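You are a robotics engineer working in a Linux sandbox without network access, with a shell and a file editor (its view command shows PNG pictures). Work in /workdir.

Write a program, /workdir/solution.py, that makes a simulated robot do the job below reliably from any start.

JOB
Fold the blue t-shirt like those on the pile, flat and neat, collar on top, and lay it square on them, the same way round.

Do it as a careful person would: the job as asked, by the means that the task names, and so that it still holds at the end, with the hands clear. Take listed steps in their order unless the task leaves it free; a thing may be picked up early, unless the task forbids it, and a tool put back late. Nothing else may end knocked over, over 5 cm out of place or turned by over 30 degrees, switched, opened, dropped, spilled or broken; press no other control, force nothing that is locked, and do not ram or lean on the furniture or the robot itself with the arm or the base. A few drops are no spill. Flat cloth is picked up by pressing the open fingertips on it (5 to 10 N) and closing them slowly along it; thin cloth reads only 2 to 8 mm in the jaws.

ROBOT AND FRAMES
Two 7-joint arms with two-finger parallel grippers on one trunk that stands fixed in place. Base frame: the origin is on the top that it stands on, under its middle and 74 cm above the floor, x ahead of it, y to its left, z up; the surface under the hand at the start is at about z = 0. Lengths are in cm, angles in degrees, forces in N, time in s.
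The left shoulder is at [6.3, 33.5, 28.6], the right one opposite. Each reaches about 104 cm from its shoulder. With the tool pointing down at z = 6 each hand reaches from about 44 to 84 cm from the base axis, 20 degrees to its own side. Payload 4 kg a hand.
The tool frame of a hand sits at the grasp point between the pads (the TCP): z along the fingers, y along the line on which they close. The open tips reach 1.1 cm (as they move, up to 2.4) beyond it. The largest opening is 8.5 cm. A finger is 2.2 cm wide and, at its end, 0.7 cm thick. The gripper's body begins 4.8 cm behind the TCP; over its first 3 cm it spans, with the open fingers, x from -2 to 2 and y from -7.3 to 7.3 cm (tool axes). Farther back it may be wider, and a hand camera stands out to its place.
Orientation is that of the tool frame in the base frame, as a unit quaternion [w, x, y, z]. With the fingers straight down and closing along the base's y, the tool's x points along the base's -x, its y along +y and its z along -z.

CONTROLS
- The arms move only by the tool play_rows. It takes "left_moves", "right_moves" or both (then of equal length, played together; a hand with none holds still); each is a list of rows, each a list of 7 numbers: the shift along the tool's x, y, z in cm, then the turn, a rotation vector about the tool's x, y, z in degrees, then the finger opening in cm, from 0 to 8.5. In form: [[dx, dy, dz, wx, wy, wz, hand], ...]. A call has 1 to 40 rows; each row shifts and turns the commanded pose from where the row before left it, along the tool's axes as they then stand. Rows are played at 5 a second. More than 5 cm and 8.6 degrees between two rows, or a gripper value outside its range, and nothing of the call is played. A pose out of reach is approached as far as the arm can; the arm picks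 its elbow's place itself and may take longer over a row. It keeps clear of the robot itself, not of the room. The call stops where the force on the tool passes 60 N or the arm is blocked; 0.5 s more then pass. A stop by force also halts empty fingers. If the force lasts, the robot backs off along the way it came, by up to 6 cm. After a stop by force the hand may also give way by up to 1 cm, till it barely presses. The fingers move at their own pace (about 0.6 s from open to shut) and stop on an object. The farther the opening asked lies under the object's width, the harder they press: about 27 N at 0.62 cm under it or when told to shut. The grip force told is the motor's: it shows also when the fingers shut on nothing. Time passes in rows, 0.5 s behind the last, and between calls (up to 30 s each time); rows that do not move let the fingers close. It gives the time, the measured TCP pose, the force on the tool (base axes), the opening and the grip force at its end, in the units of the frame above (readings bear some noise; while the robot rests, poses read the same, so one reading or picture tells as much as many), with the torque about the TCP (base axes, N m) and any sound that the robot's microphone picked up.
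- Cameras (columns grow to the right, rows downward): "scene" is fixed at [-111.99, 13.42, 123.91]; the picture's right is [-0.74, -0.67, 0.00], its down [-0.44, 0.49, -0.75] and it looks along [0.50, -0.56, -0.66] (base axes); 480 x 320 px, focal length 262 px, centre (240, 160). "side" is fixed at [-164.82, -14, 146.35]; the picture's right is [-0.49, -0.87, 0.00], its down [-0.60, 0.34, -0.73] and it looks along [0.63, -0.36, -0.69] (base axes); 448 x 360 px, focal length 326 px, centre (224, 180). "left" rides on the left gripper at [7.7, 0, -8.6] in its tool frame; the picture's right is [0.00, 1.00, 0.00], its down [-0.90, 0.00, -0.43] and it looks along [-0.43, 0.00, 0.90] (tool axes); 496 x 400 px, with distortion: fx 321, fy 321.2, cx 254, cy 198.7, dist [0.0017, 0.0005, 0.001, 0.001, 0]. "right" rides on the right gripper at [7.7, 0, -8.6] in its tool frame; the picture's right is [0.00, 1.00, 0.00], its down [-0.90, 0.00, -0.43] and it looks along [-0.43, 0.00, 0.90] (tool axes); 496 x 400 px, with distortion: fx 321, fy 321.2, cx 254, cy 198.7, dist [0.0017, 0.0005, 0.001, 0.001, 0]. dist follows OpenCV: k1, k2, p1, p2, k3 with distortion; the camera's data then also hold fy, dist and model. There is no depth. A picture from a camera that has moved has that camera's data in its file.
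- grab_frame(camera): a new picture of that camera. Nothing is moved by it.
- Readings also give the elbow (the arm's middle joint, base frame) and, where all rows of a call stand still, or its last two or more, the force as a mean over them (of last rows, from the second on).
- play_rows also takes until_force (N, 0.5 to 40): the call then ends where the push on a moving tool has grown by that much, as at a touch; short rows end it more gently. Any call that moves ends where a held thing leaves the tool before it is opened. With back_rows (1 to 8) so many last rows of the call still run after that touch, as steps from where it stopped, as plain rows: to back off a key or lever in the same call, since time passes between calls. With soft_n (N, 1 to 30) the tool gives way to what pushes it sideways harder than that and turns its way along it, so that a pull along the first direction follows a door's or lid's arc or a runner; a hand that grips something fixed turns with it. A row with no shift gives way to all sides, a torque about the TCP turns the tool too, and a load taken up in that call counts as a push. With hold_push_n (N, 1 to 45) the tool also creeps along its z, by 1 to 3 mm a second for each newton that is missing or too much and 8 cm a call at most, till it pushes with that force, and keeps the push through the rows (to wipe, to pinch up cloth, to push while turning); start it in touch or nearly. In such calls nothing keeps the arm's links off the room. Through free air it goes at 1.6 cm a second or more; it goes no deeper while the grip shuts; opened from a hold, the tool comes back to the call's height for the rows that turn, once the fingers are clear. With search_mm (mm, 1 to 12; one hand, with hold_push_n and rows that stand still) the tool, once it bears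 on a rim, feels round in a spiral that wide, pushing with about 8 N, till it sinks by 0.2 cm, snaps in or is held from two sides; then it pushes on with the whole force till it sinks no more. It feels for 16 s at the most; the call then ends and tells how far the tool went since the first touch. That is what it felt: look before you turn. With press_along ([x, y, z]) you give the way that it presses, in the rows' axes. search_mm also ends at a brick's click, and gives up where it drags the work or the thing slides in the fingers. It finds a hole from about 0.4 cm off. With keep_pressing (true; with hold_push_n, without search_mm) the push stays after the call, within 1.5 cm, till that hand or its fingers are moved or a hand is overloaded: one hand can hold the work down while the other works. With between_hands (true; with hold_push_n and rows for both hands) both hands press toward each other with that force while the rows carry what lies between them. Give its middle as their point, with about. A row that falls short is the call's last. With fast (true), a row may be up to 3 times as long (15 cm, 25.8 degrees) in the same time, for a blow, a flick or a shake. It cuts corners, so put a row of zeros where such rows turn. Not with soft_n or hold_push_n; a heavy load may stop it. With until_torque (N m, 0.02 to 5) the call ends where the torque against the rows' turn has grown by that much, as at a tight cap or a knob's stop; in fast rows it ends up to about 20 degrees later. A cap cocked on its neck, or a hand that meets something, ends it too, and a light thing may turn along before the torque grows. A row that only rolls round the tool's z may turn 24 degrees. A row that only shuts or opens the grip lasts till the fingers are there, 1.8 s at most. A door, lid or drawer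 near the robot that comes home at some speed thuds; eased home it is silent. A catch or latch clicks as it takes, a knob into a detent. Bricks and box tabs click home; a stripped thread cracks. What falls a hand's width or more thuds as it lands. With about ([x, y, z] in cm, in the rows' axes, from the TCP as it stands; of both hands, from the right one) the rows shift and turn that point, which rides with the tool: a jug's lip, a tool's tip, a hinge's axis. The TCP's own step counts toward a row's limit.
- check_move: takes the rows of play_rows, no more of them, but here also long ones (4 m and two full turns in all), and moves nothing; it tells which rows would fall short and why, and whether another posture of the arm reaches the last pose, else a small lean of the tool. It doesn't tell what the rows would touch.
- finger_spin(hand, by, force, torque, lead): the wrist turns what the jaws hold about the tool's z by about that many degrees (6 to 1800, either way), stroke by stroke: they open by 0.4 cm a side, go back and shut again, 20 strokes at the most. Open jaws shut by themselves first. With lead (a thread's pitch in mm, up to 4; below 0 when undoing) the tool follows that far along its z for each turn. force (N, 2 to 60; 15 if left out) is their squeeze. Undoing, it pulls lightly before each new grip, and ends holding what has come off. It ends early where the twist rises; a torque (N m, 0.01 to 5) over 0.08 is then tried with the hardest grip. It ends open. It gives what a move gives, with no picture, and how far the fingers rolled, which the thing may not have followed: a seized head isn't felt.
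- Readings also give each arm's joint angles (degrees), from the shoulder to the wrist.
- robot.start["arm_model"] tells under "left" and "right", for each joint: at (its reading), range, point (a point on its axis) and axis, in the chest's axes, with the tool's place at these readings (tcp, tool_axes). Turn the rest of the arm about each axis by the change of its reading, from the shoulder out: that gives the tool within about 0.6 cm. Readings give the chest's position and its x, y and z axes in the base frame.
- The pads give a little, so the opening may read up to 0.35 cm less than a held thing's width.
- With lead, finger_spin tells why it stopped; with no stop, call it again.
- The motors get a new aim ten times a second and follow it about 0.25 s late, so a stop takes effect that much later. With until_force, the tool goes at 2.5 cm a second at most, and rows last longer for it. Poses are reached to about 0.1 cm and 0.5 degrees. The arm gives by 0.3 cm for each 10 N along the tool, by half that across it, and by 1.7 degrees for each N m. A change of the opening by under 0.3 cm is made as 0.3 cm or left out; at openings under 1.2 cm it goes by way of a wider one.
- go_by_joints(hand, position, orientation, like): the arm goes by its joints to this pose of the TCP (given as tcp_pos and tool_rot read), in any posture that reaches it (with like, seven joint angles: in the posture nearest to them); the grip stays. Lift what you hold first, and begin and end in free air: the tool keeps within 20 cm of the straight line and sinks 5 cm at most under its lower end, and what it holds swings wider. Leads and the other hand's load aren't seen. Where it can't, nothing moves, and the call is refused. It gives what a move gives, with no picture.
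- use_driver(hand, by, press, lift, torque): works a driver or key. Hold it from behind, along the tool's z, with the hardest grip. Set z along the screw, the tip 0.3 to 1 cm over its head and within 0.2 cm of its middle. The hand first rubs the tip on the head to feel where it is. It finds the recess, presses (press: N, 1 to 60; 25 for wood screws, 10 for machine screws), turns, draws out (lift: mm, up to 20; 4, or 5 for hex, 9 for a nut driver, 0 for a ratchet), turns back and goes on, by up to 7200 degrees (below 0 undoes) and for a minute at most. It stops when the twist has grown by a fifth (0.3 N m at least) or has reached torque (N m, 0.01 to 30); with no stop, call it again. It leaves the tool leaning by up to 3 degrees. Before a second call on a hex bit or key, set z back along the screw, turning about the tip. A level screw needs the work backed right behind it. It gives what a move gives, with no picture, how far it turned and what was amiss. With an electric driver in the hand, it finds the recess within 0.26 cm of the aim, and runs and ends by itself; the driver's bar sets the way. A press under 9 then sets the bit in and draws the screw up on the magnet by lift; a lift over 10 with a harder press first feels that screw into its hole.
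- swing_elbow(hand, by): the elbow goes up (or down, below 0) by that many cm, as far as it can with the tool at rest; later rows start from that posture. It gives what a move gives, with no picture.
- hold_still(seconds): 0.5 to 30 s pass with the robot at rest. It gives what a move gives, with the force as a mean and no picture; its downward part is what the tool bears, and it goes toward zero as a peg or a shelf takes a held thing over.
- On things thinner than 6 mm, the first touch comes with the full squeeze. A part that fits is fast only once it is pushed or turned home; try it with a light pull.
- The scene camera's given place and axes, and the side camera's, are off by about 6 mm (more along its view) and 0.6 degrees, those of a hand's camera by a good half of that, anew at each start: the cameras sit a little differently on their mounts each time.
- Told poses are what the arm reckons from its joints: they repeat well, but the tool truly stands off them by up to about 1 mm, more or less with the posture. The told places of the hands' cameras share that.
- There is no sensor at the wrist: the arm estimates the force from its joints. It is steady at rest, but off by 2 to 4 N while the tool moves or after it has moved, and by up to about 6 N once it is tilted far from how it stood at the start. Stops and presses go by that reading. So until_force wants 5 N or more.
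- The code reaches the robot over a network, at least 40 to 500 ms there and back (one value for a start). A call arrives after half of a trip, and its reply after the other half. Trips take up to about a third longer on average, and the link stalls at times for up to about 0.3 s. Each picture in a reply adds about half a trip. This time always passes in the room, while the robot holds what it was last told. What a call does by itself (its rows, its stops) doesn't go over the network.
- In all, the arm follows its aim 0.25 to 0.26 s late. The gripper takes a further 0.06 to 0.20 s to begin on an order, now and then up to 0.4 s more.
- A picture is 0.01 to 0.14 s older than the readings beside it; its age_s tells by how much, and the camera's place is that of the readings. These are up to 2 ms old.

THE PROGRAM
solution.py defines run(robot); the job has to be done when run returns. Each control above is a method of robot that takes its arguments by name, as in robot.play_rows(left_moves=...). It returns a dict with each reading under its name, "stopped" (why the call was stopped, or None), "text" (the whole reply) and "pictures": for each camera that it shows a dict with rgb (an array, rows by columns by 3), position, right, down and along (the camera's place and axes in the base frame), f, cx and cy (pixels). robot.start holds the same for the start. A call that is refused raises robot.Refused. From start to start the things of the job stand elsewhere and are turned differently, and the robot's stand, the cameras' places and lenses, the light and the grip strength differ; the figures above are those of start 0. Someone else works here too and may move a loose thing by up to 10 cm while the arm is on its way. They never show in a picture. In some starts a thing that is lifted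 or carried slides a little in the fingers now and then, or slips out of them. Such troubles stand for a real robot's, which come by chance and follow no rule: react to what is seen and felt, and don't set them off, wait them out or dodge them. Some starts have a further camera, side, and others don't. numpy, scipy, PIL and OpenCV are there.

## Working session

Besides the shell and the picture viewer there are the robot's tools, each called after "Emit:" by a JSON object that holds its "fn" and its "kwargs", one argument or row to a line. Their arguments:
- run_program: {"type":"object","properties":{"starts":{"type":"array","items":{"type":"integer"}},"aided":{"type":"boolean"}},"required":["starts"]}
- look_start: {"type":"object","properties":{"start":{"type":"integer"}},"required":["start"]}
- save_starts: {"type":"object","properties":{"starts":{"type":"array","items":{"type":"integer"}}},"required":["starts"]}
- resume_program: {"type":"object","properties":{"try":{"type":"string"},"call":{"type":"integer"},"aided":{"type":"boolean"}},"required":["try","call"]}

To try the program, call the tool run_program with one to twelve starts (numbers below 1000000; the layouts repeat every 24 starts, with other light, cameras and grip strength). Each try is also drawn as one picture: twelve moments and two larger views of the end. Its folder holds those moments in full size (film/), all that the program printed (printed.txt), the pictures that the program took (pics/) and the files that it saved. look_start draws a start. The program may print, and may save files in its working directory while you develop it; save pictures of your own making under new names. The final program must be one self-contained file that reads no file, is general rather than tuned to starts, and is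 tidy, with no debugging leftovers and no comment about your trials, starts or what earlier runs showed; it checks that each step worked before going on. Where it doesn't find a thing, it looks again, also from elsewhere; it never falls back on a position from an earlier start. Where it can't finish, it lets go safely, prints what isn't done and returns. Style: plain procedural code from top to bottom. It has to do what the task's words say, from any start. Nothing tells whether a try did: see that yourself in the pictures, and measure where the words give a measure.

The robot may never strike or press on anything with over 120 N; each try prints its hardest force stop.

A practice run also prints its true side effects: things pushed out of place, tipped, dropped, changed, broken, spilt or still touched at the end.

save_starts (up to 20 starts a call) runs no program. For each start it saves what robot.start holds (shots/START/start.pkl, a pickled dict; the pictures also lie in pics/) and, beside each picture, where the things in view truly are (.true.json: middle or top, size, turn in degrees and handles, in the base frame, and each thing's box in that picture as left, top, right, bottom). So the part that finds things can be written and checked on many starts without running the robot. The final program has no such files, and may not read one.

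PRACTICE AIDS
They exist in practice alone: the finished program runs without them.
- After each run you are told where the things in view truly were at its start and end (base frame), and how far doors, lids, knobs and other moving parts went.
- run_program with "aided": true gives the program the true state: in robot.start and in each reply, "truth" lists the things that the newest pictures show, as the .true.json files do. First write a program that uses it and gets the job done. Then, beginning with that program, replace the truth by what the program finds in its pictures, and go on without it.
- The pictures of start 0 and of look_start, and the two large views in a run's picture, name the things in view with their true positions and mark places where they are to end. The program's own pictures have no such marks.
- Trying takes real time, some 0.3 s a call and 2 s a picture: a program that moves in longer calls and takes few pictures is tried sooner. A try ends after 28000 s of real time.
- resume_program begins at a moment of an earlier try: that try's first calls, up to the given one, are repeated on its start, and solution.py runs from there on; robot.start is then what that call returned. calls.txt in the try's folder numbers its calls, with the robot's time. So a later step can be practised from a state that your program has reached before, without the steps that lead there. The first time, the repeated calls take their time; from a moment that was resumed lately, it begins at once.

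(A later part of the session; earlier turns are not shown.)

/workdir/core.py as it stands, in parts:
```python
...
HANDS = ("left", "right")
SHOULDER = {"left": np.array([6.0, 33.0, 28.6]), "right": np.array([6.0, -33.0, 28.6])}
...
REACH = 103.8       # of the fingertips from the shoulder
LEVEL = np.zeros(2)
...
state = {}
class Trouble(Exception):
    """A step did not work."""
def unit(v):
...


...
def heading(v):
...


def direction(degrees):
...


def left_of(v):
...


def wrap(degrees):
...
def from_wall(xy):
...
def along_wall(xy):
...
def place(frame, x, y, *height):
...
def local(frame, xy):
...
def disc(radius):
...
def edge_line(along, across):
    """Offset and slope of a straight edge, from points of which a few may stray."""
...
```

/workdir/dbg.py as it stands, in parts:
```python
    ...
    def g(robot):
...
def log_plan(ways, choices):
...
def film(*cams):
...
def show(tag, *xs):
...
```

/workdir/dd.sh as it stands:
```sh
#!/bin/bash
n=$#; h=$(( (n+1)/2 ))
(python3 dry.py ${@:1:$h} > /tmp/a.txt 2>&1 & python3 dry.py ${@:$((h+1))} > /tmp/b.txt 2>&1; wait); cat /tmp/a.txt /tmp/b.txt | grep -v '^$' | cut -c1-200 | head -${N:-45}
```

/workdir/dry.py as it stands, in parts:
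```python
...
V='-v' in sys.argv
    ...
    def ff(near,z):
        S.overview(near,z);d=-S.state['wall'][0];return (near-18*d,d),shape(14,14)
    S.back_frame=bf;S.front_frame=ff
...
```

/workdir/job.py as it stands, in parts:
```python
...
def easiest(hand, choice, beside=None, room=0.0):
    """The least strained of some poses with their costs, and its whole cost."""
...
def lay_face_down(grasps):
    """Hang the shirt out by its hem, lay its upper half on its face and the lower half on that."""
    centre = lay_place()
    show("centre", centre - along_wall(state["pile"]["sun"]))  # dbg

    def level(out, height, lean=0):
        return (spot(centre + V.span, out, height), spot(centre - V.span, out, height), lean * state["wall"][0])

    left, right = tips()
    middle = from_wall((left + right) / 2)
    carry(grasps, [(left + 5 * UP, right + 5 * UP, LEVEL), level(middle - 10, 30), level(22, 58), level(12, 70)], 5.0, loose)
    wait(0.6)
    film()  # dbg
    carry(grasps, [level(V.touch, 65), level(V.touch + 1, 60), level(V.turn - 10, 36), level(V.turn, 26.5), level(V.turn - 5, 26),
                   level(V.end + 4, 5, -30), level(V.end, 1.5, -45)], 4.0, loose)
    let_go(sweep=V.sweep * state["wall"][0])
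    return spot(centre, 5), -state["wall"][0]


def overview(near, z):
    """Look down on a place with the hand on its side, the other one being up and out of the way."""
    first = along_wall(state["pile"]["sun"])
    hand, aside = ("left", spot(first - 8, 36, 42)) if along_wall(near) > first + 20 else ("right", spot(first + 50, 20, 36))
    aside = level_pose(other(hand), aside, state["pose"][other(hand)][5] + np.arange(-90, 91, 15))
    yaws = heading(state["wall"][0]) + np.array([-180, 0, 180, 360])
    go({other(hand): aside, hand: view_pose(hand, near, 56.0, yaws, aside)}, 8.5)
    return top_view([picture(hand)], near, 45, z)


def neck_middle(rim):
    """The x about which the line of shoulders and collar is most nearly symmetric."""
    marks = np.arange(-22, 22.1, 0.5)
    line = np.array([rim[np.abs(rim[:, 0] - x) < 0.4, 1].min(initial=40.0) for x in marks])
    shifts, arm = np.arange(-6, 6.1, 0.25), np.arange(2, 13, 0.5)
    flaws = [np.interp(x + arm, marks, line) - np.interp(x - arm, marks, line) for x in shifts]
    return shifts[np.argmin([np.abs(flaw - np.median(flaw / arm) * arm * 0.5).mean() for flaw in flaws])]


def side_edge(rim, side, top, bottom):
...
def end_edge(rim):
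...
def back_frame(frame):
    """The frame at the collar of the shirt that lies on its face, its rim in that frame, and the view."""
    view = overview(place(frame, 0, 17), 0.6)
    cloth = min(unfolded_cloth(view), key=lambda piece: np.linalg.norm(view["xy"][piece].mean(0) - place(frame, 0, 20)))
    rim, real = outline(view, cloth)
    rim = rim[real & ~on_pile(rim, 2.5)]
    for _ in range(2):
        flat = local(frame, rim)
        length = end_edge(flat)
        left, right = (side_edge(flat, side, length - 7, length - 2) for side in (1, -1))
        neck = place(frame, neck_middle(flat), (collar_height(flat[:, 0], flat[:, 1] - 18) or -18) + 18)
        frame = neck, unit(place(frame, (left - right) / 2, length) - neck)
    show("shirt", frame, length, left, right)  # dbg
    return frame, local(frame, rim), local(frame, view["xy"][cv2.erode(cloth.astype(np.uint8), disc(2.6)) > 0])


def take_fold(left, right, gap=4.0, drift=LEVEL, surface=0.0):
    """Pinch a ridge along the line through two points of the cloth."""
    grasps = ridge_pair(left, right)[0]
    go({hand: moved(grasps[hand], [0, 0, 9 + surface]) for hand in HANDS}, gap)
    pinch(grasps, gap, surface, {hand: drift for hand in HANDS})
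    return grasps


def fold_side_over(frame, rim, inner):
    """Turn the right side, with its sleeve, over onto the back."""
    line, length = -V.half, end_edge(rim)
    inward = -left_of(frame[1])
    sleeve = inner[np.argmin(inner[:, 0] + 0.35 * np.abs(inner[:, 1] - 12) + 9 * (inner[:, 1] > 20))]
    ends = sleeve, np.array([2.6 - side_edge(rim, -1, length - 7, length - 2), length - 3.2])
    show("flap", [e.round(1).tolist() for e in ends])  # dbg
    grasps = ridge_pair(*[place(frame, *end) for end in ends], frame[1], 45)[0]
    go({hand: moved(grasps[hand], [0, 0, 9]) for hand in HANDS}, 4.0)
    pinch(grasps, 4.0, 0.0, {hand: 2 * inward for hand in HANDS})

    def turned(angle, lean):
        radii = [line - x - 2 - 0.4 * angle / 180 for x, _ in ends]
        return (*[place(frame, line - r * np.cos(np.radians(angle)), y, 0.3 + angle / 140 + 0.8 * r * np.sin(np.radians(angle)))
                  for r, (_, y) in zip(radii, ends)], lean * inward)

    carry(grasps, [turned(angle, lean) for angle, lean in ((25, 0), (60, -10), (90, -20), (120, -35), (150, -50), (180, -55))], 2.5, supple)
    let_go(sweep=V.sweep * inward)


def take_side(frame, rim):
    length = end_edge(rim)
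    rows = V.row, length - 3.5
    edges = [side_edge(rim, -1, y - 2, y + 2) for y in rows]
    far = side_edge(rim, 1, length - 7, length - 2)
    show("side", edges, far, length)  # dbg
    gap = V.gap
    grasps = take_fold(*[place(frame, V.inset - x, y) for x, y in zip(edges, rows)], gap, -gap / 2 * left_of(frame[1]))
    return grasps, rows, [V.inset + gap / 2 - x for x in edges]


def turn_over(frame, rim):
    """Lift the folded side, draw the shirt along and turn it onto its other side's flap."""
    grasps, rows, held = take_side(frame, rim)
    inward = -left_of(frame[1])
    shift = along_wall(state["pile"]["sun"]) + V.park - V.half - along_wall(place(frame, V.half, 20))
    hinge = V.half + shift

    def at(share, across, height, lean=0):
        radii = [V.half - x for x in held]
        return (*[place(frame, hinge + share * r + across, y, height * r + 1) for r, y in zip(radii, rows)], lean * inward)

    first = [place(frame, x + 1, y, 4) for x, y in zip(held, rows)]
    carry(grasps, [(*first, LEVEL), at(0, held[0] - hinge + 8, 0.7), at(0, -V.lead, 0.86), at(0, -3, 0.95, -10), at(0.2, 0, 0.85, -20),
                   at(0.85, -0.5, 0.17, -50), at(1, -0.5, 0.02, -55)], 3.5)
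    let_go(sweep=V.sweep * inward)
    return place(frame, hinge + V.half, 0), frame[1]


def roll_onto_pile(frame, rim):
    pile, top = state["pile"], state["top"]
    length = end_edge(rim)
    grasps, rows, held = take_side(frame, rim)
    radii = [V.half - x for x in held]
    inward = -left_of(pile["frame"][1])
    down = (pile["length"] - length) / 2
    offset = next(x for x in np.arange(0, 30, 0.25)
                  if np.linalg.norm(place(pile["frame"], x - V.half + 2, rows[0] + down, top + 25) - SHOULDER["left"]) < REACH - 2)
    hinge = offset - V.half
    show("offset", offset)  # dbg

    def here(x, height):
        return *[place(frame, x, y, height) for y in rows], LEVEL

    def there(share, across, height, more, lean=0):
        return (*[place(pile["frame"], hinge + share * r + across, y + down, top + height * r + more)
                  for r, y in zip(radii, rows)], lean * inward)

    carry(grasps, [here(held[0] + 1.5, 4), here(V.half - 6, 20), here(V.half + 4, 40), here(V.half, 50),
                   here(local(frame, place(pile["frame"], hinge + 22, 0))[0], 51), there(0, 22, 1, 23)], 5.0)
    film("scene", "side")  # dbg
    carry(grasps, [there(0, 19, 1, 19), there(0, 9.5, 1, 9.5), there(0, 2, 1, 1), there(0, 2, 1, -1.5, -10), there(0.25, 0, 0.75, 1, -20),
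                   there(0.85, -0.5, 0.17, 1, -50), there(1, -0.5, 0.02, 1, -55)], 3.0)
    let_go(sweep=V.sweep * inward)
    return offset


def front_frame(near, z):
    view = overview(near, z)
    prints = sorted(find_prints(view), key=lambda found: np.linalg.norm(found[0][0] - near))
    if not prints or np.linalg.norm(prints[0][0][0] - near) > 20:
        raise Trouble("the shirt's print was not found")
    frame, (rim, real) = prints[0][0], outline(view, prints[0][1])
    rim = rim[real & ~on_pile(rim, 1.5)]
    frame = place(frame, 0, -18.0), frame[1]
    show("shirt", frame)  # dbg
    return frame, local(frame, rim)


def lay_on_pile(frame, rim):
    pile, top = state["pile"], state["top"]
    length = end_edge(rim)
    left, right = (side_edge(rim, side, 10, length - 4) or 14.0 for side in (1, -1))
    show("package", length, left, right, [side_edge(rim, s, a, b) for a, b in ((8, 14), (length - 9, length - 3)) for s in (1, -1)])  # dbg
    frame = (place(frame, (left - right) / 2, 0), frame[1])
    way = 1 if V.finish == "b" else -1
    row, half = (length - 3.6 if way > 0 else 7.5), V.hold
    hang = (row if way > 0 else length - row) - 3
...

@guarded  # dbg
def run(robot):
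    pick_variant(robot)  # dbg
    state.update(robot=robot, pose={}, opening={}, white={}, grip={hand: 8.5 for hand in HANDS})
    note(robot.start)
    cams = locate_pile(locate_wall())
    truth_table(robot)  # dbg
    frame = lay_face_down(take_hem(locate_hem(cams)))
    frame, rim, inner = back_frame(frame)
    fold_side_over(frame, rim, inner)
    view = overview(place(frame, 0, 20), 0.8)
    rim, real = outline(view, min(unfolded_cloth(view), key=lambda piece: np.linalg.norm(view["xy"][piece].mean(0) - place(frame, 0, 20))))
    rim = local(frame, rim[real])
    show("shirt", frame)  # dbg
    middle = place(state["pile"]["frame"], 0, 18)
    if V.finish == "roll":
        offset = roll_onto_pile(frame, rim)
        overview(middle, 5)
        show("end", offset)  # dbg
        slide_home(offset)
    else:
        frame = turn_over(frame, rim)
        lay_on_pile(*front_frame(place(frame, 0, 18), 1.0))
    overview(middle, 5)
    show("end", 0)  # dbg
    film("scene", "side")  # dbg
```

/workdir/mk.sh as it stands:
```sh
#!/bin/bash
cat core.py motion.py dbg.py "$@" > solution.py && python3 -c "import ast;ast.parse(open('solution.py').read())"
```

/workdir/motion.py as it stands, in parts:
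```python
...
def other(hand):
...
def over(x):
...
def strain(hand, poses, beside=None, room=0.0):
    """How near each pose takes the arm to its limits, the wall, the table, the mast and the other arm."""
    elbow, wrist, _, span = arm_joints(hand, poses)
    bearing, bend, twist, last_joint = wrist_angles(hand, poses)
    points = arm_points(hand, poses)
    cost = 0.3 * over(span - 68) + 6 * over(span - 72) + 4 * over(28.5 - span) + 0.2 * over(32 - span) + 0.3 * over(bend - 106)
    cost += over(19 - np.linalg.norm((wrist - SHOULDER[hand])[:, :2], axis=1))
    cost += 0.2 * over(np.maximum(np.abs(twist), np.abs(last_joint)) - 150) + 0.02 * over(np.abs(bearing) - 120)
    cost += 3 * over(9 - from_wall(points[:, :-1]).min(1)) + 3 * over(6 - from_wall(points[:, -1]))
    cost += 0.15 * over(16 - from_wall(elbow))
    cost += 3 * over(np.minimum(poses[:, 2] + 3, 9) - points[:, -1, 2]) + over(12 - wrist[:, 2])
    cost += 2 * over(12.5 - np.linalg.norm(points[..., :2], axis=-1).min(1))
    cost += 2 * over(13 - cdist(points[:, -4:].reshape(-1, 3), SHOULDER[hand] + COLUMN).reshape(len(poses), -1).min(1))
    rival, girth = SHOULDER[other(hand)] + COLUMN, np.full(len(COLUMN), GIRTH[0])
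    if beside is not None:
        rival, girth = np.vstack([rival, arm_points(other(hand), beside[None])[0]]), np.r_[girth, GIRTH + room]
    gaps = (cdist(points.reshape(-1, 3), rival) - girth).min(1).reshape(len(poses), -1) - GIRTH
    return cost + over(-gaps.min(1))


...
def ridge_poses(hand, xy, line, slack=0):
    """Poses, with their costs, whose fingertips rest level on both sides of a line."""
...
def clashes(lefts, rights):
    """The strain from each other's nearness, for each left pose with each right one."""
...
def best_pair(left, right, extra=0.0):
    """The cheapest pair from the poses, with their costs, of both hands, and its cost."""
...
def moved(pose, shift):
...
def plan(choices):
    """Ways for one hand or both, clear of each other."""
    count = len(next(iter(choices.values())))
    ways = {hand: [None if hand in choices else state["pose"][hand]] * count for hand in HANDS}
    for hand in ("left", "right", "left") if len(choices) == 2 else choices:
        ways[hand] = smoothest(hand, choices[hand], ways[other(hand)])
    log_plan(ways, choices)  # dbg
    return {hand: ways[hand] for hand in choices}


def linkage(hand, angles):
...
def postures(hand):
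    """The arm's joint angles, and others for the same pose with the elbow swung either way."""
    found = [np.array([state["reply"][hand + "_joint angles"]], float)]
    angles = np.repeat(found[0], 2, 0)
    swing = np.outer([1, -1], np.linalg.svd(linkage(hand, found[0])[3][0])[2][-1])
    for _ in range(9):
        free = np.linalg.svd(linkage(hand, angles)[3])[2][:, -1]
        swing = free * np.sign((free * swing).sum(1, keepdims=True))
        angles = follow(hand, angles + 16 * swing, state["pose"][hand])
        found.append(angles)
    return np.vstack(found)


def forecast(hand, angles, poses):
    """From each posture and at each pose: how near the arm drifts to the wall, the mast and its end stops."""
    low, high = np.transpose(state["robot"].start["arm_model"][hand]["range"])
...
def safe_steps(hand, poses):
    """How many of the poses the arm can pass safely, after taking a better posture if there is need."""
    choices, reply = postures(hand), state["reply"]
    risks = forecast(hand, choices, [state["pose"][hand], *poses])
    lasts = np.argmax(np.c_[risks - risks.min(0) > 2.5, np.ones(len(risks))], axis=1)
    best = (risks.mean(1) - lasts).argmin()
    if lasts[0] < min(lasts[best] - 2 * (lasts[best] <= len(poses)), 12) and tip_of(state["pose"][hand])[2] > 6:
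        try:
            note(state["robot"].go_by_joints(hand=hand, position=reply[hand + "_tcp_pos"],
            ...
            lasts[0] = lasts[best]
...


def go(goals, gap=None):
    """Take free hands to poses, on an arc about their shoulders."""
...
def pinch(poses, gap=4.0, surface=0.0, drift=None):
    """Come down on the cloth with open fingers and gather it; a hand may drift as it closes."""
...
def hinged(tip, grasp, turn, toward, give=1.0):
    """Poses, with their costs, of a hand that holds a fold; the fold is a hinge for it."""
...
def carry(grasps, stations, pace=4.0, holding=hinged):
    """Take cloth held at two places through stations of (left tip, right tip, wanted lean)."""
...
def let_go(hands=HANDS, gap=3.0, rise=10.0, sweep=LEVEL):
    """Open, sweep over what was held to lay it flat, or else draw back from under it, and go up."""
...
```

```bash
cd /workdir && cp job.py job_024.py && python3 - <<'E'
s=open('motion.py').read()
s=s.replace('''        found.append(angles)
    return np.vstack(found)
''','''        found.append(angles)
    found = np.vstack(found)
    if state["grip"][hand] > 2:
        found = np.vstack([found, wrap(found * [1, 1, 1, 1, 1, -1, 1] + [0, 0, 0, 0, 180, 0, 180])])
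    return found
''')
s=s.replace("    cost += 0.15 * over(16 - from_wall(elbow))\n","    cost += 0.15 * over(16 - from_wall(elbow)) + 0.01 * over(22 - bend)\n")
s=s.replace("best = (risks.mean(1) - lasts).argmin()","best = (risks.mean(1) + 0.003 * np.abs(choices - choices[0]).max(1) - lasts).argmin()")
s=s.replace('''    log_plan(ways, choices)  # dbg
''','''    log_plan(ways, choices)  # dbg
    if max(strain(hand, ways[hand][-1][None], ways[other(hand)][-1])[0] for hand in choices) > 120:
        raise Trouble("a place is out of the arms' reach")
''')
open('motion.py','w').write(s)

j=open('job.py').read()
a=j.index('    carry(grasps, [level(V.touch, 65)');b=j.index('    let_go(sweep=V.sweep * state["wall"][0])')
j=j[:a]+'''    carry(grasps, [level(V.touch, 70), level(V.touch + 1, 68), level(V.touch + V.trail * 0.6, 64.5), level(V.touch + V.trail, 61), level(V.touch + 25, 52),
                   level(V.turn - 8, 38), level(V.turn, 27), level(V.turn - 5, 26),
                   level(V.end + 4, 5, -30), level(V.end, 1.5, -45)], 3.5, loose)
'''+j[b:]
j=j.replace("shifts, arm = np.arange(-6, 6.1, 0.25)","shifts, arm = np.arange(-4, 4.1, 0.25)")
a=j.index('    for _ in range(2):\n        flat = local(frame, rim)');b=j.index('def take_fold')
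j=j[:a]+'''    x, y = local(frame, rim).T
    slope = edge_line(*[axis[(np.abs(x) < 19) & (y > 26)] for axis in (x, y)])[1]
    frame = frame[0], direction(heading(frame[1]) + np.degrees(np.arctan(slope)))
    flat = local(frame, rim)
    length = end_edge(flat)
    left, right = (side_edge(flat, side, length - 7, length - 2) for side in (1, -1))
    flat = flat - [(left - right) / 2, 0]
    collar = np.mean([flat[(side * flat[:, 0] > 3) & (side * flat[:, 0] < 11), 1].min() for side in (1, -1)])
    frame = place(frame, (left - right) / 2 + 0.5 * neck_middle(flat), collar), frame[1]
    show("shirt", frame, length - collar, left + right, neck_middle(flat))  # dbg
    return frame, local(frame, rim), local(frame, view["xy"][cv2.erode(cloth.astype(np.uint8), disc(2.4)) > 0])


'''+j[b:]
j=j.replace("0.35 * np.abs(inner[:, 1] - 12) + 9 * (inner[:, 1] > 20))]","0.2 * np.abs(inner[:, 1] - 11) + 20 * (inner[:, 1] > 15))]")
j=j.replace("radii = [line - x - 2 - 0.4 * angle / 180 for x, _ in ends]","radii = [line - x - 2 - V.spare * angle / 180 for x, _ in ends]")
j=j.replace("    let_go(sweep=V.sweep * inward)\n\n\ndef take_side","    let_go(sweep=V.sweep * inward)\n\n\ndef take_side")
a=j.index('def take_side');b=j.index('def roll_onto_pile')
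j=j[:a]+'''def turn_over(frame, rim):
    """Lift the folded side, draw the shirt along and turn it onto its other side's flap."""
    length, inward = end_edge(rim), -left_of(frame[1])
    rows = V.row, length - 3.5
    edges = [side_edge(rim, -1, y - 2, y + 2) for y in rows]
    show("side", edges, length)  # dbg
    grasps = take_fold(*[place(frame, V.inset - x, y) for x, y in zip(edges, rows)], V.gap, V.drift * inward)
    radii = [V.half + (V.half + x) / 2 - V.taken for x in edges]
    hinge = along_wall(state["pile"]["sun"]) + V.park - along_wall(place(frame, V.half, 20))

    def at(share, across, height, lean=0):
        return (*[place(frame, hinge + share * r + across, y, height * r + 1) for r, y in zip(radii, rows)], lean * inward)

    first = [place(frame, V.inset + 1 - x, y, 4) for x, y in zip(edges, rows)]
    carry(grasps, [(*first, LEVEL), at(0, -V.half - hinge + 8, 0.7), at(0, -V.lead, 0.86), at(0, -3, 0.95, -10), at(0.2, 0, 0.85, -20),
                   at(0.85, -0.5, 0.17, -50), at(1, -0.5, 0.02, -55)], 3.5)
    let_go()
    return place(frame, hinge + V.half, 0), frame[1]


'''+j[j.index('def front_frame'):]
j=j.replace("place(frame, 0, -18.0), frame[1]","place(frame, 0, -17.5), frame[1]")
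a=j.index('def lay_on_pile');b=j.index('@guarded')
j=j[:a]+'''def squared(frame, rim):
    """The frame that the package's own edges give, and its length and width."""
    rim = np.array([place(frame, *point) for point in rim])
    for _ in range(2):
        flat = local(frame, rim)
        length = end_edge(flat)
        low = [side_edge(flat, side, length - 8, length - 3) for side in (1, -1)]
        high = [side_edge(flat, side, 9, 15) for side in (1, -1)]
        top, bottom = place(frame, (high[0] - high[1]) / 2, 12), place(frame, (low[0] - low[1]) / 2, length - 5.5)
        frame = top - 12 * unit(bottom - top), unit(bottom - top)
        show("package", frame, length, high, low)  # dbg
    return frame, length


def lay_on_pile(frame, rim):
    pile, top = state["pile"], state["top"]
    frame, length = squared(frame, rim)
    way = -1 if V.finish == "a" else 1
    row, half = (length - 3.6 if way > 0 else V.yoke), V.hold
    hang = (row if way > 0 else length - row) - V.jaw / 2
    down = (pile["length"] - length) / 2 - V.over
    turn = wrap(heading(pile["frame"][1]) - heading(frame[1]))
    base = row - V.jaw / 2 * way
    goal = base + down

    def here(y, height, x=0):
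        return place(frame, x + half, y, height), place(frame, x - half, y, height), LEVEL

    def there(y, height, lean=0):
        ends = [place(pile["frame"], side * (half + 0.3), y, height) for side in (1, -1)]
        short = max(0.0, np.linalg.norm(ends[0] - SHOULDER["left"]) - REACH + 1.5)
        return *[end + short * unit((SHOULDER["left"] - ends[0]) * [1, 1, 0]) for end in ends], -way * lean * pile["frame"][1]

    far = there(goal, top + 1.5) if way > 0 else there(goal + hang, top + hang)
    choices, endings = [], []
    for hand, start, stop in zip(HANDS, here(row, 0), far):
        poses, costs = ridge_poses(hand, start, left_of(frame[1]))
        ends = [easiest(hand, hinged(stop, grasp, turn, LEVEL)) for grasp in poses]
        choices.append((poses, costs + (1 if way > 0 else 0.1) * np.array([cost for _, cost in ends])))
        endings.append(np.array([pose for pose, _ in ends]))
    grasps, cost = best_pair(*choices, clashes(*endings))
    show("final grasps", cost, [g[3:].round().tolist() for g in grasps.values()])  # dbg
    go({hand: moved(grasps[hand], [0, 0, 9]) for hand in HANDS}, V.jaw)
    pinch(grasps, V.jaw, 0.0, {hand: -V.jaw / 2 * way * frame[1] for hand in HANDS})
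    if way < 0:
        start = goal + hang + V.drag
        carry(grasps, [here(base + 1, 4), here(base + 10, 17), here(base + hang - 5, hang + 2),
                       here(base + hang - 5, hang + 9), there(start - 8, top + hang + 5)], 4.0, supple)
        film("scene", "side")  # dbg
        carry(grasps, [there(start, top + hang + 3), there(start - 1, top + hang - 1), there(start - 8, top + hang - 4), there(start - 17, top + hang - 10),
                       there(goal + 1 - V.back, top + 7, 10), there(goal - V.back / 2, top + 4, 5), there(goal, top + 1.0)], 3.0, supple)
    else:
        high = hang - V.foot
        behind = local(pile["frame"], place(frame, 0, 17))[1]
        carry(grasps, [here(base - 1.5, 4), here(base - 8, 16), here(17, high), there(behind, high)], 3.5)
        film("scene", "side")  # dbg
        carry(grasps, [there(0, high + 1), there(10, high + top), there(20, high + top - 2), there(goal - 4, top + 11, 10),
                       there(goal - 1, top + 4, 15), there(goal, top + 1.3, 15)], 3.0)
    let_go(gap=4.0)


'''+j[b:]
a=j.index('    if V.finish == "roll":');b=j.index('    overview(middle, 5)\n    show("end", 0)')
j=j[:a]+'''    frame = turn_over(frame, rim)
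    lay_on_pile(*front_frame(place(frame, 0, 16), 1.0))
'''+j[b:]
j=j.replace('middle = place(state["pile"]["frame"], 0, 18)','middle = place(state["pile"]["frame"], 0, 14)')
j=j.replace('''    yaws = heading(state["wall"][0]) + np.array([-180, 0, 180, 360])
    go({other''','''    yaws = heading(state["wall"][0]) + np.array([-180, 180] if hand == "right" else [-180, 0, 180, 360])
    go({other''')
open('job.py','w').write(j)
E
cat > go.sh <<'E'
D="span=21.6,turn=48,end=13.5,touch=3,trail=15,row=10.5,sweep=4,spare=2,half=14,gap=4,inset=1.2,drift=0,taken=1.5,park=40,lead=12,finish='a',hold=10,yoke=9,jaw=6,drag=3,over=0,back=0,foot=6"
python3 var.py "$D" 6:"hold=8,trail=12" 11:"hold=12,trail=18,drift=-2" 13:"hold=10,yoke=5.5,jaw=8,gap=5,inset=1.7,taken=2" 12:"finish='h',hold=11,gap=6,inset=3.2,drift=-3,taken=5.5" 14:"finish='h',hold=10,foot=9,trail=18,touch=2" 16:"hold=11,back=3,over=2,gap=3,inset=0.8,taken=1" 18:"hold=9,over=6,trail=18,touch=2,drift=2" 19:"hold=11,yoke=7,over=4,gap=6,inset=2,taken=3" 22:"hold=9,yoke=11,back=4,touch=5,trail=16" 23:"finish='h',hold=11,foot=4,trail=20,touch=2" 3:"hold=10,back=2"
E
sed -i 's/return (near-18\*d,d),shape(14,14)/return (near-16*d,d),shape(14,14)/' dry.py
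sh go.sh; ./dd.sh 0 6 11 13 12 14 16 18 19 22 23 3
```

```text
===== 0 B
* centre 48.0 * final grasps 4.0 
 sim t 106 postures 3 cpu 13
===== 6 B
* centre 48.0 * final grasps 4.0 
 sim t 106 postures 3 cpu 13
===== 11 B
* centre 48.0 * final grasps 3.0 
 sim t 93 postures 0 cpu 10
===== 13 B
* centre 48.0 * final grasps 5.0 
 sim t 111 postures 4 cpu 13
===== 12 B
* centre 48.0 * final grasps 11.0 
 sim t 108 postures 4 cpu 12
===== 14 B
* centre 48.0 
   !! turn_over>carry {'arms': 1.1} 
   !! turn_over>let_go {'arms': 1.1} * final grasps 11.0 
 sim t 104 postures 3 cpu 11
===== 16 B
* centre 48.0 * final grasps 3.0 
 sim t 105 postures 2 cpu 13
===== 18 B
* centre 48.0 * final grasps 3.0 
 sim t 106 postures 3 cpu 13
===== 19 B
* centre 46.0 
   !! lay_face_down>carry {'lmast': 0.8} * final grasps 4.0 
 sim t 106 postures 3 cpu 10
===== 22 B
* centre 48.0 * final grasps 4.0 
 sim t 106 postures 3 cpu 13
===== 23 B
* centre 48.0 * final grasps 11.0 
 sim t 100 postures 2 cpu 12
===== 3 A
* centre 62.0 * final grasps 13.0 
   !! lay_on_pile>carry {'arms': 0.6} 
   !! lay_on_pile>carry {'arms': 4.0} 
 sim t 99 postures 1 cpu 11
```

```bash
cd /workdir && cat go.sh && wc -l solution.py core.py motion.py job.py
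```

```text
D="span=21.6,turn=48,end=13.5,touch=3,trail=15,row=10.5,sweep=4,spare=2,half=14,gap=4,inset=1.2,drift=0,taken=1.5,park=40,lead=12,finish='a',hold=10,yoke=9,jaw=6,drag=3,over=0,back=0,foot=6"
python3 var.py "$D" 6:"hold=8,trail=12" 11:"hold=12,trail=18,drift=-2" 13:"hold=10,yoke=5.5,jaw=8,gap=5,inset=1.7,taken=2" 12:"finish='h',hold=11,gap=6,inset=3.2,drift=-3,taken=5.5" 14:"finish='h',hold=10,foot=9,trail=18,touch=2" 16:"hold=11,back=3,over=2,gap=3,inset=0.8,taken=1" 18:"hold=9,over=6,trail=18,touch=2,drift=2" 19:"hold=11,yoke=7,over=4,gap=6,inset=2,taken=3" 22:"hold=9,yoke=11,back=4,touch=5,trail=16" 23:"finish='h',hold=11,foot=4,trail=20,touch=2" 3:"hold=10,back=2"
  1182 solution.py
   280 core.py
   458 motion.py
   351 job.py
  2271 total
```

Emit:
{"fn": "run_program", "kwargs": {
  "starts": [0,6,11,13,12,14,16,18,19,22,23,3],
  "aided": true
}}

```text
start 0: the program ran to its end; ended at 56 s after 25 calls; force stops 0; side effects: none; picture: runs/025_start0/film.png
truly, at the start (base frame, cm): blue t-shirt middle [32.8, -20.2, 3.3], its own corners (two of the hem, then the upper outer ends) [[40.0, -40.8, 0.2], [12.1, -16.6, 0.2], [34.7, -7.3, 0.1], [42.3, -17.0, 0.1]], the middle of its top edge [35.7, -17.9, 7.3], 25% lying open; folded blue t-shirt middle [53.4, -58.2, 2.9], turned -44.0 degrees; folded blue t-shirt middle [54.3, -56.6, 0.9], turned -46.0 degrees
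truly, at the end (base frame, cm): blue t-shirt middle [34.6, -8.6, 0.8], its own corners (two of the hem, then the upper outer ends) [[60.1, -17.0, 0.4], [26.7, 17.2, 1.7], [17.4, 10.0, 0.2], [57.9, -25.9, 1.2]], the middle of its top edge [46.8, 3.1, 0.2], 47% lying open; folded blue t-shirt middle [53.4, -58.2, 2.9], turned -44.0 degrees
EXC TypeError("'NoneType' object is not subscriptable")

start 6: the program ran to its end; ended at 104 s after 41 calls; force stops 0; side effects: none; picture: runs/025_start6/film.png
truly, at the start (base frame, cm): blue t-shirt middle [34.7, -17.3, 3.3], its own corners (two of the hem, then the upper outer ends) [[42.3, -37.7, 0.2], [13.9, -14.2, 0.2], [36.3, -4.4, 0.1], [44.1, -13.9, 0.1]], the middle of its top edge [37.5, -14.9, 7.3], 25% lying open; folded blue t-shirt middle [53.4, -58.2, 2.9], turned -44.0 degrees; folded blue t-shirt middle [54.3, -56.6, 0.9], turned -46.0 degrees
truly, at the end (base frame, cm): blue t-shirt middle [43.7, -13.4, 1.9], its own corners (two of the hem, then the upper outer ends) [[47.5, -12.9, 0.9], [54.9, -1.0, 1.6], [43.9, 2.2, 0.1], [36.4, -0.2, 2.7]], the middle of its top edge [56.2, -2.5, 2.1], 25% lying open; folded blue t-shirt middle [53.4, -58.2, 2.9], turned -44.0 degrees
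EXC TypeError("unsupported operand type(s) for -: 'float' and 'NoneType'")

start 11: the program ran to its end; ended at 53 s after 23 calls; force stops 0; side effects: none; picture: runs/025_start11/film.png
truly, at the start (base frame, cm): blue t-shirt middle [33.5, -23.7, 3.3], its own corners (two of the hem, then the upper outer ends) [[37.1, -45.1, 0.2], [13.7, -16.6, 0.2], [37.5, -11.3, 0.1], [43.4, -22.1, 0.1]], the middle of its top edge [36.7, -21.8, 7.3], 25% lying open; folded blue t-shirt middle [57.2, -54.5, 2.9], turned -43.0 degrees; folded blue t-shirt middle [57.9, -52.9, 0.9], turned -45.0 degrees
truly, at the end (base frame, cm): blue t-shirt middle [34.3, -10.2, 0.7], its own corners (two of the hem, then the upper outer ends) [[60.7, -17.5, 0.3], [28.3, 17.5, 1.6], [18.0, 6.3, 0.1], [57.5, -25.5, 0.1]], the middle of its top edge [46.0, 0.4, 0.2], 47% lying open; folded blue t-shirt middle [57.2, -54.5, 2.9], turned -43.0 degrees; folded blue t-shirt middle [57.9, -52.9, 0.9], turned -45.0 degrees
EXC TypeError("'NoneType' object is not subscriptable")

start 13: the program ran to its end; ended at 58 s after 24 calls; force stops 0; side effects: none; picture: runs/025_start13/film.png
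truly, at the start (base frame, cm): blue t-shirt middle [33.7, -20.2, 3.3], its own corners (two of the hem, then the upper outer ends) [[38.4, -41.5, 0.2], [13.6, -14.1, 0.2], [37.1, -7.6, 0.1], [43.5, -18.2, 0.1]], the middle of its top edge [36.9, -18.2, 7.3], 25% lying open; folded blue t-shirt middle [57.5, -53.9, 2.9], turned -45.0 degrees; folded blue t-shirt middle [58.5, -52.5, 0.9], turned -48.0 degrees
truly, at the end (base frame, cm): blue t-shirt middle [34.6, -9.4, 0.7], its own corners (two of the hem, then the upper outer ends) [[60.2, -17.3, 0.5], [25.6, 16.4, 1.3], [20.0, 8.9, 0.1], [54.8, -26.8, 0.1]], the middle of its top edge [47.8, 1.8, 0.2], 47% lying open; folded blue t-shirt middle [57.5, -53.9, 2.9], turned -45.0 degrees; folded blue t-shirt middle [58.5, -52.5, 0.9], turned -48.0 degrees
EXC TypeError("'NoneType' object is not subscriptable")

start 12: the program ran to its end; ended at 50 s after 24 calls; force stops 0; side effects: none; picture: runs/025_start12/film.png
truly, at the start (base frame, cm): blue t-shirt middle [32.8, -20.7, 3.3], its own corners (two of the hem, then the upper outer ends) [[39.4, -41.4, 0.2], [12.3, -16.4, 0.2], [35.1, -7.8, 0.1], [42.4, -17.7, 0.1]], the middle of its top edge [35.8, -18.4, 7.3], 25% lying open; folded blue t-shirt middle [53.4, -58.2, 2.9], turned -44.0 degrees; folded blue t-shirt middle [54.3, -56.6, 0.9], turned -46.0 degrees
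truly, at the end (base frame, cm): blue t-shirt middle [35.0, -9.3, 0.8], its own corners (two of the hem, then the upper outer ends) [[59.7, -17.8, 0.5], [25.0, 15.5, 1.4], [19.5, 11.8, 0.2], [57.2, -26.0, 0.1]], the middle of its top edge [48.1, 2.4, 0.2], 47% lying open; folded blue t-shirt middle [53.4, -58.2, 2.9], turned -44.0 degrees
EXC TypeError("'NoneType' object is not subscriptable")

start 14: the program ran to its end; ended at 57 s after 25 calls; force stops 0; side effects: none; picture: runs/025_start14/film.png
truly, at the start (base frame, cm): blue t-shirt middle [33.4, -23.3, 3.3], its own corners (two of the hem, then the upper outer ends) [[38.6, -44.4, 0.2], [13.1, -17.7, 0.2], [36.5, -10.6, 0.1], [43.1, -20.9, 0.1]], the middle of its top edge [36.5, -21.2, 7.3], 25% lying open; folded blue t-shirt middle [54.2, -57.0, 2.9], turned -46.0 degrees; folded blue t-shirt middle [55.2, -55.6, 0.9], turned -48.0 degrees
truly, at the end (base frame, cm): blue t-shirt middle [34.1, -9.4, 0.7], its own corners (two of the hem, then the upper outer ends) [[59.9, -16.8, 0.4], [25.6, 17.1, 1.1], [17.7, 11.7, 0.5], [56.5, -25.8, 0.1]], the middle of its top edge [46.7, 1.9, 0.2], 48% lying open; folded blue t-shirt middle [54.2, -57.0, 2.9], turned -46.0 degrees
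EXC TypeError("'NoneType' object is not subscriptable")

start 16: the program ran to its end; ended at 74 s after 29 calls; force stops 0; side effects: works tee is still touched; picture: runs/025_start16/film.png
truly, at the start (base frame, cm): blue t-shirt middle [33.8, -20.1, 3.3], its own corners (two of the hem, then the upper outer ends) [[37.7, -41.5, 0.2], [14.0, -13.2, 0.2], [37.8, -7.6, 0.1], [43.7, -18.4, 0.1]], the middle of its top edge [37.1, -18.2, 7.3], 25% lying open; folded blue t-shirt middle [59.1, -51.7, 2.9], turned -47.0 degrees; folded blue t-shirt middle [60.2, -50.5, 0.9], turned -49.0 degrees
truly, at the end (base frame, cm): blue t-shirt middle [33.1, -7.8, 1.3], its own corners (two of the hem, then the upper outer ends) [[54.4, -18.5, 1.3], [26.4, 16.6, 1.0], [18.0, 9.9, 0.4], [48.1, -17.3, 2.8]], the middle of its top edge [47.0, 2.6, 0.2], 40% lying open; folded blue t-shirt middle [60.2, -50.5, 0.9], turned -49.0 degrees; folded blue t-shirt middle [59.1, -51.7, 2.9], turned -47.0 degrees
EXC Trouble('a move was stopped: stopped in row 3 (left hand): the arm was blocked (upper arm on something outside); the commanded pose is now the measure

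start 18: the program ran to its end; ended at 52 s after 24 calls; force stops 0; side effects: none; picture: runs/025_start18/film.png
truly, at the start (base frame, cm): blue t-shirt middle [33.8, -20.2, 3.3], its own corners (two of the hem, then the upper outer ends) [[39.6, -41.2, 0.2], [13.4, -15.1, 0.2], [36.6, -7.5, 0.1], [43.5, -17.6, 0.1]], the middle of its top edge [36.9, -18.1, 7.3], 25% lying open; folded blue t-shirt middle [54.4, -56.6, 2.9], turned -45.0 degrees; folded blue t-shirt middle [55.3, -55.1, 0.9], turned -48.0 degrees
truly, at the end (base frame, cm): blue t-shirt middle [32.8, -10.5, 0.7], its own corners (two of the hem, then the upper outer ends) [[60.2, -17.3, 1.1], [25.7, 15.9, 1.4], [17.1, 8.4, 0.1], [56.5, -28.6, 0.2]], the middle of its top edge [44.1, 0.1, 0.2], 47% lying open; folded blue t-shirt middle [54.4, -56.6, 2.9], turned -45.0 degrees; folded blue t-shirt middle [55.3, -55.1, 0.9], turned -48.0 degrees
EXC TypeError("'NoneType' object is not subscriptable")

start 19: the program ran to its end; ended at 62 s after 28 calls; force stops 0; side effects: works tee is still touched; picture: runs/025_start19/film.png
truly, at the start (base frame, cm): blue t-shirt middle [31.8, -23.2, 3.3], its own corners (two of the hem, then the upper outer ends) [[37.6, -44.2, 0.2], [11.5, -18.0, 0.2], [34.7, -10.5, 0.1], [41.6, -20.6, 0.1]], the middle of its top edge [34.9, -21.1, 7.3], 25% lying open; folded blue t-shirt middle [56.0, -54.7, 2.9], turned -45.0 degrees; folded blue t-shirt middle [56.9, -53.3, 0.9], turned -48.0 degrees
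truly, at the end (base frame, cm): blue t-shirt middle [33.5, -8.1, 1.3], its own corners (two of the hem, then the upper outer ends) [[54.1, -19.6, 1.6], [27.2, 16.7, 2.1], [19.4, 12.0, 0.1], [48.5, -18.7, 4.7]], the middle of its top edge [47.1, 0.4, 0.2], 38% lying open; folded blue t-shirt middle [56.9, -53.3, 0.9], turned -48.0 degrees; folded blue t-shirt middle [56.0, -54.7, 2.9], turned -45.0 degrees
EXC Trouble('a move was stopped: stopped in row 4 (left hand): the arm was blocked (upper arm on something outside); the commanded pose is now the measure

start 22: the program ran to its end; ended at 111 s after 41 calls; force stops 0; side effects: none; picture: runs/025_start22/film.png
truly, at the start (base frame, cm): blue t-shirt middle [33.7, -20.2, 3.3], its own corners (two of the hem, then the upper outer ends) [[39.1, -41.3, 0.2], [13.4, -14.8, 0.2], [36.7, -7.5, 0.1], [43.4, -17.8, 0.1]], the middle of its top edge [36.8, -18.1, 7.3], 25% lying open; folded blue t-shirt middle [53.4, -58.2, 2.9], turned -44.0 degrees; folded blue t-shirt middle [54.3, -56.6, 0.9], turned -46.0 degrees
truly, at the end (base frame, cm): blue t-shirt middle [37.3, -14.9, 1.5], its own corners (two of the hem, then the upper outer ends) [[39.7, -4.3, 3.8], [50.9, 6.6, 1.7], [23.8, 2.9, 0.1], [23.9, -16.3, 2.5]], the middle of its top edge [54.3, -15.4, 1.6], 31% lying open; folded blue t-shirt middle [53.4, -58.2, 2.9], turned -44.0 degrees
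EXC Trouble("the shirt's print was not found")

start 23: the program ran to its end; ended at 53 s after 24 calls; force stops 0; side effects: none; picture: runs/025_start23/film.png
truly, at the start (base frame, cm): blue t-shirt middle [33.5, -22.7, 3.3], its own corners (two of the hem, then the upper outer ends) [[36.6, -44.2, 0.2], [13.9, -15.2, 0.2], [37.8, -10.4, 0.1], [43.4, -21.4, 0.1]], the middle of its top edge [36.8, -21.0, 7.3], 25% lying open; folded blue t-shirt middle [53.4, -58.2, 2.9], turned -43.0 degrees; folded blue t-shirt middle [54.2, -56.6, 0.9], turned -45.0 degrees
truly, at the end (base frame, cm): blue t-shirt middle [34.0, -10.8, 0.7], its own corners (two of the hem, then the upper outer ends) [[61.2, -17.4, 1.6], [26.3, 15.5, 0.6], [18.3, 7.7, 0.1], [57.0, -26.6, 0.1]], the middle of its top edge [45.8, -0.5, 0.2], 48% lying open; folded blue t-shirt middle [53.4, -58.2, 2.9], turned -43.0 degrees
EXC TypeError("'NoneType' object is not subscriptable")

start 3: the program ran to its end; ended at 55 s after 23 calls; force stops 0; side effects: none; picture: runs/025_start3/film.png
truly, at the start (base frame, cm): blue t-shirt middle [30.5, -18.6, 3.3], its own corners (two of the hem, then the upper outer ends) [[19.4, -37.3, 0.2], [20.0, -0.4, 0.2], [41.6, -11.8, 0.1], [39.1, -23.8, 0.1]], the middle of its top edge [34.2, -19.4, 7.3], 25% lying open; folded blue t-shirt middle [16.7, -58.9, 2.9], turned -89.0 degrees; folded blue t-shirt middle [18.4, -58.4, 0.9], turned -91.0 degrees
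truly, at the end (base frame, cm): blue t-shirt middle [38.2, 2.4, 0.7], its own corners (two of the hem, then the upper outer ends) [[50.9, -21.4, 0.7], [50.6, 27.2, 0.9], [39.0, 26.4, 0.1], [39.0, -22.3, 0.1]], the middle of its top edge [55.1, 1.3, 0.2], 47% lying open; folded blue t-shirt middle [16.7, -58.9, 2.9], turned -89.0 degrees
EXC TypeError("'NoneType' object is not subscriptable")
```

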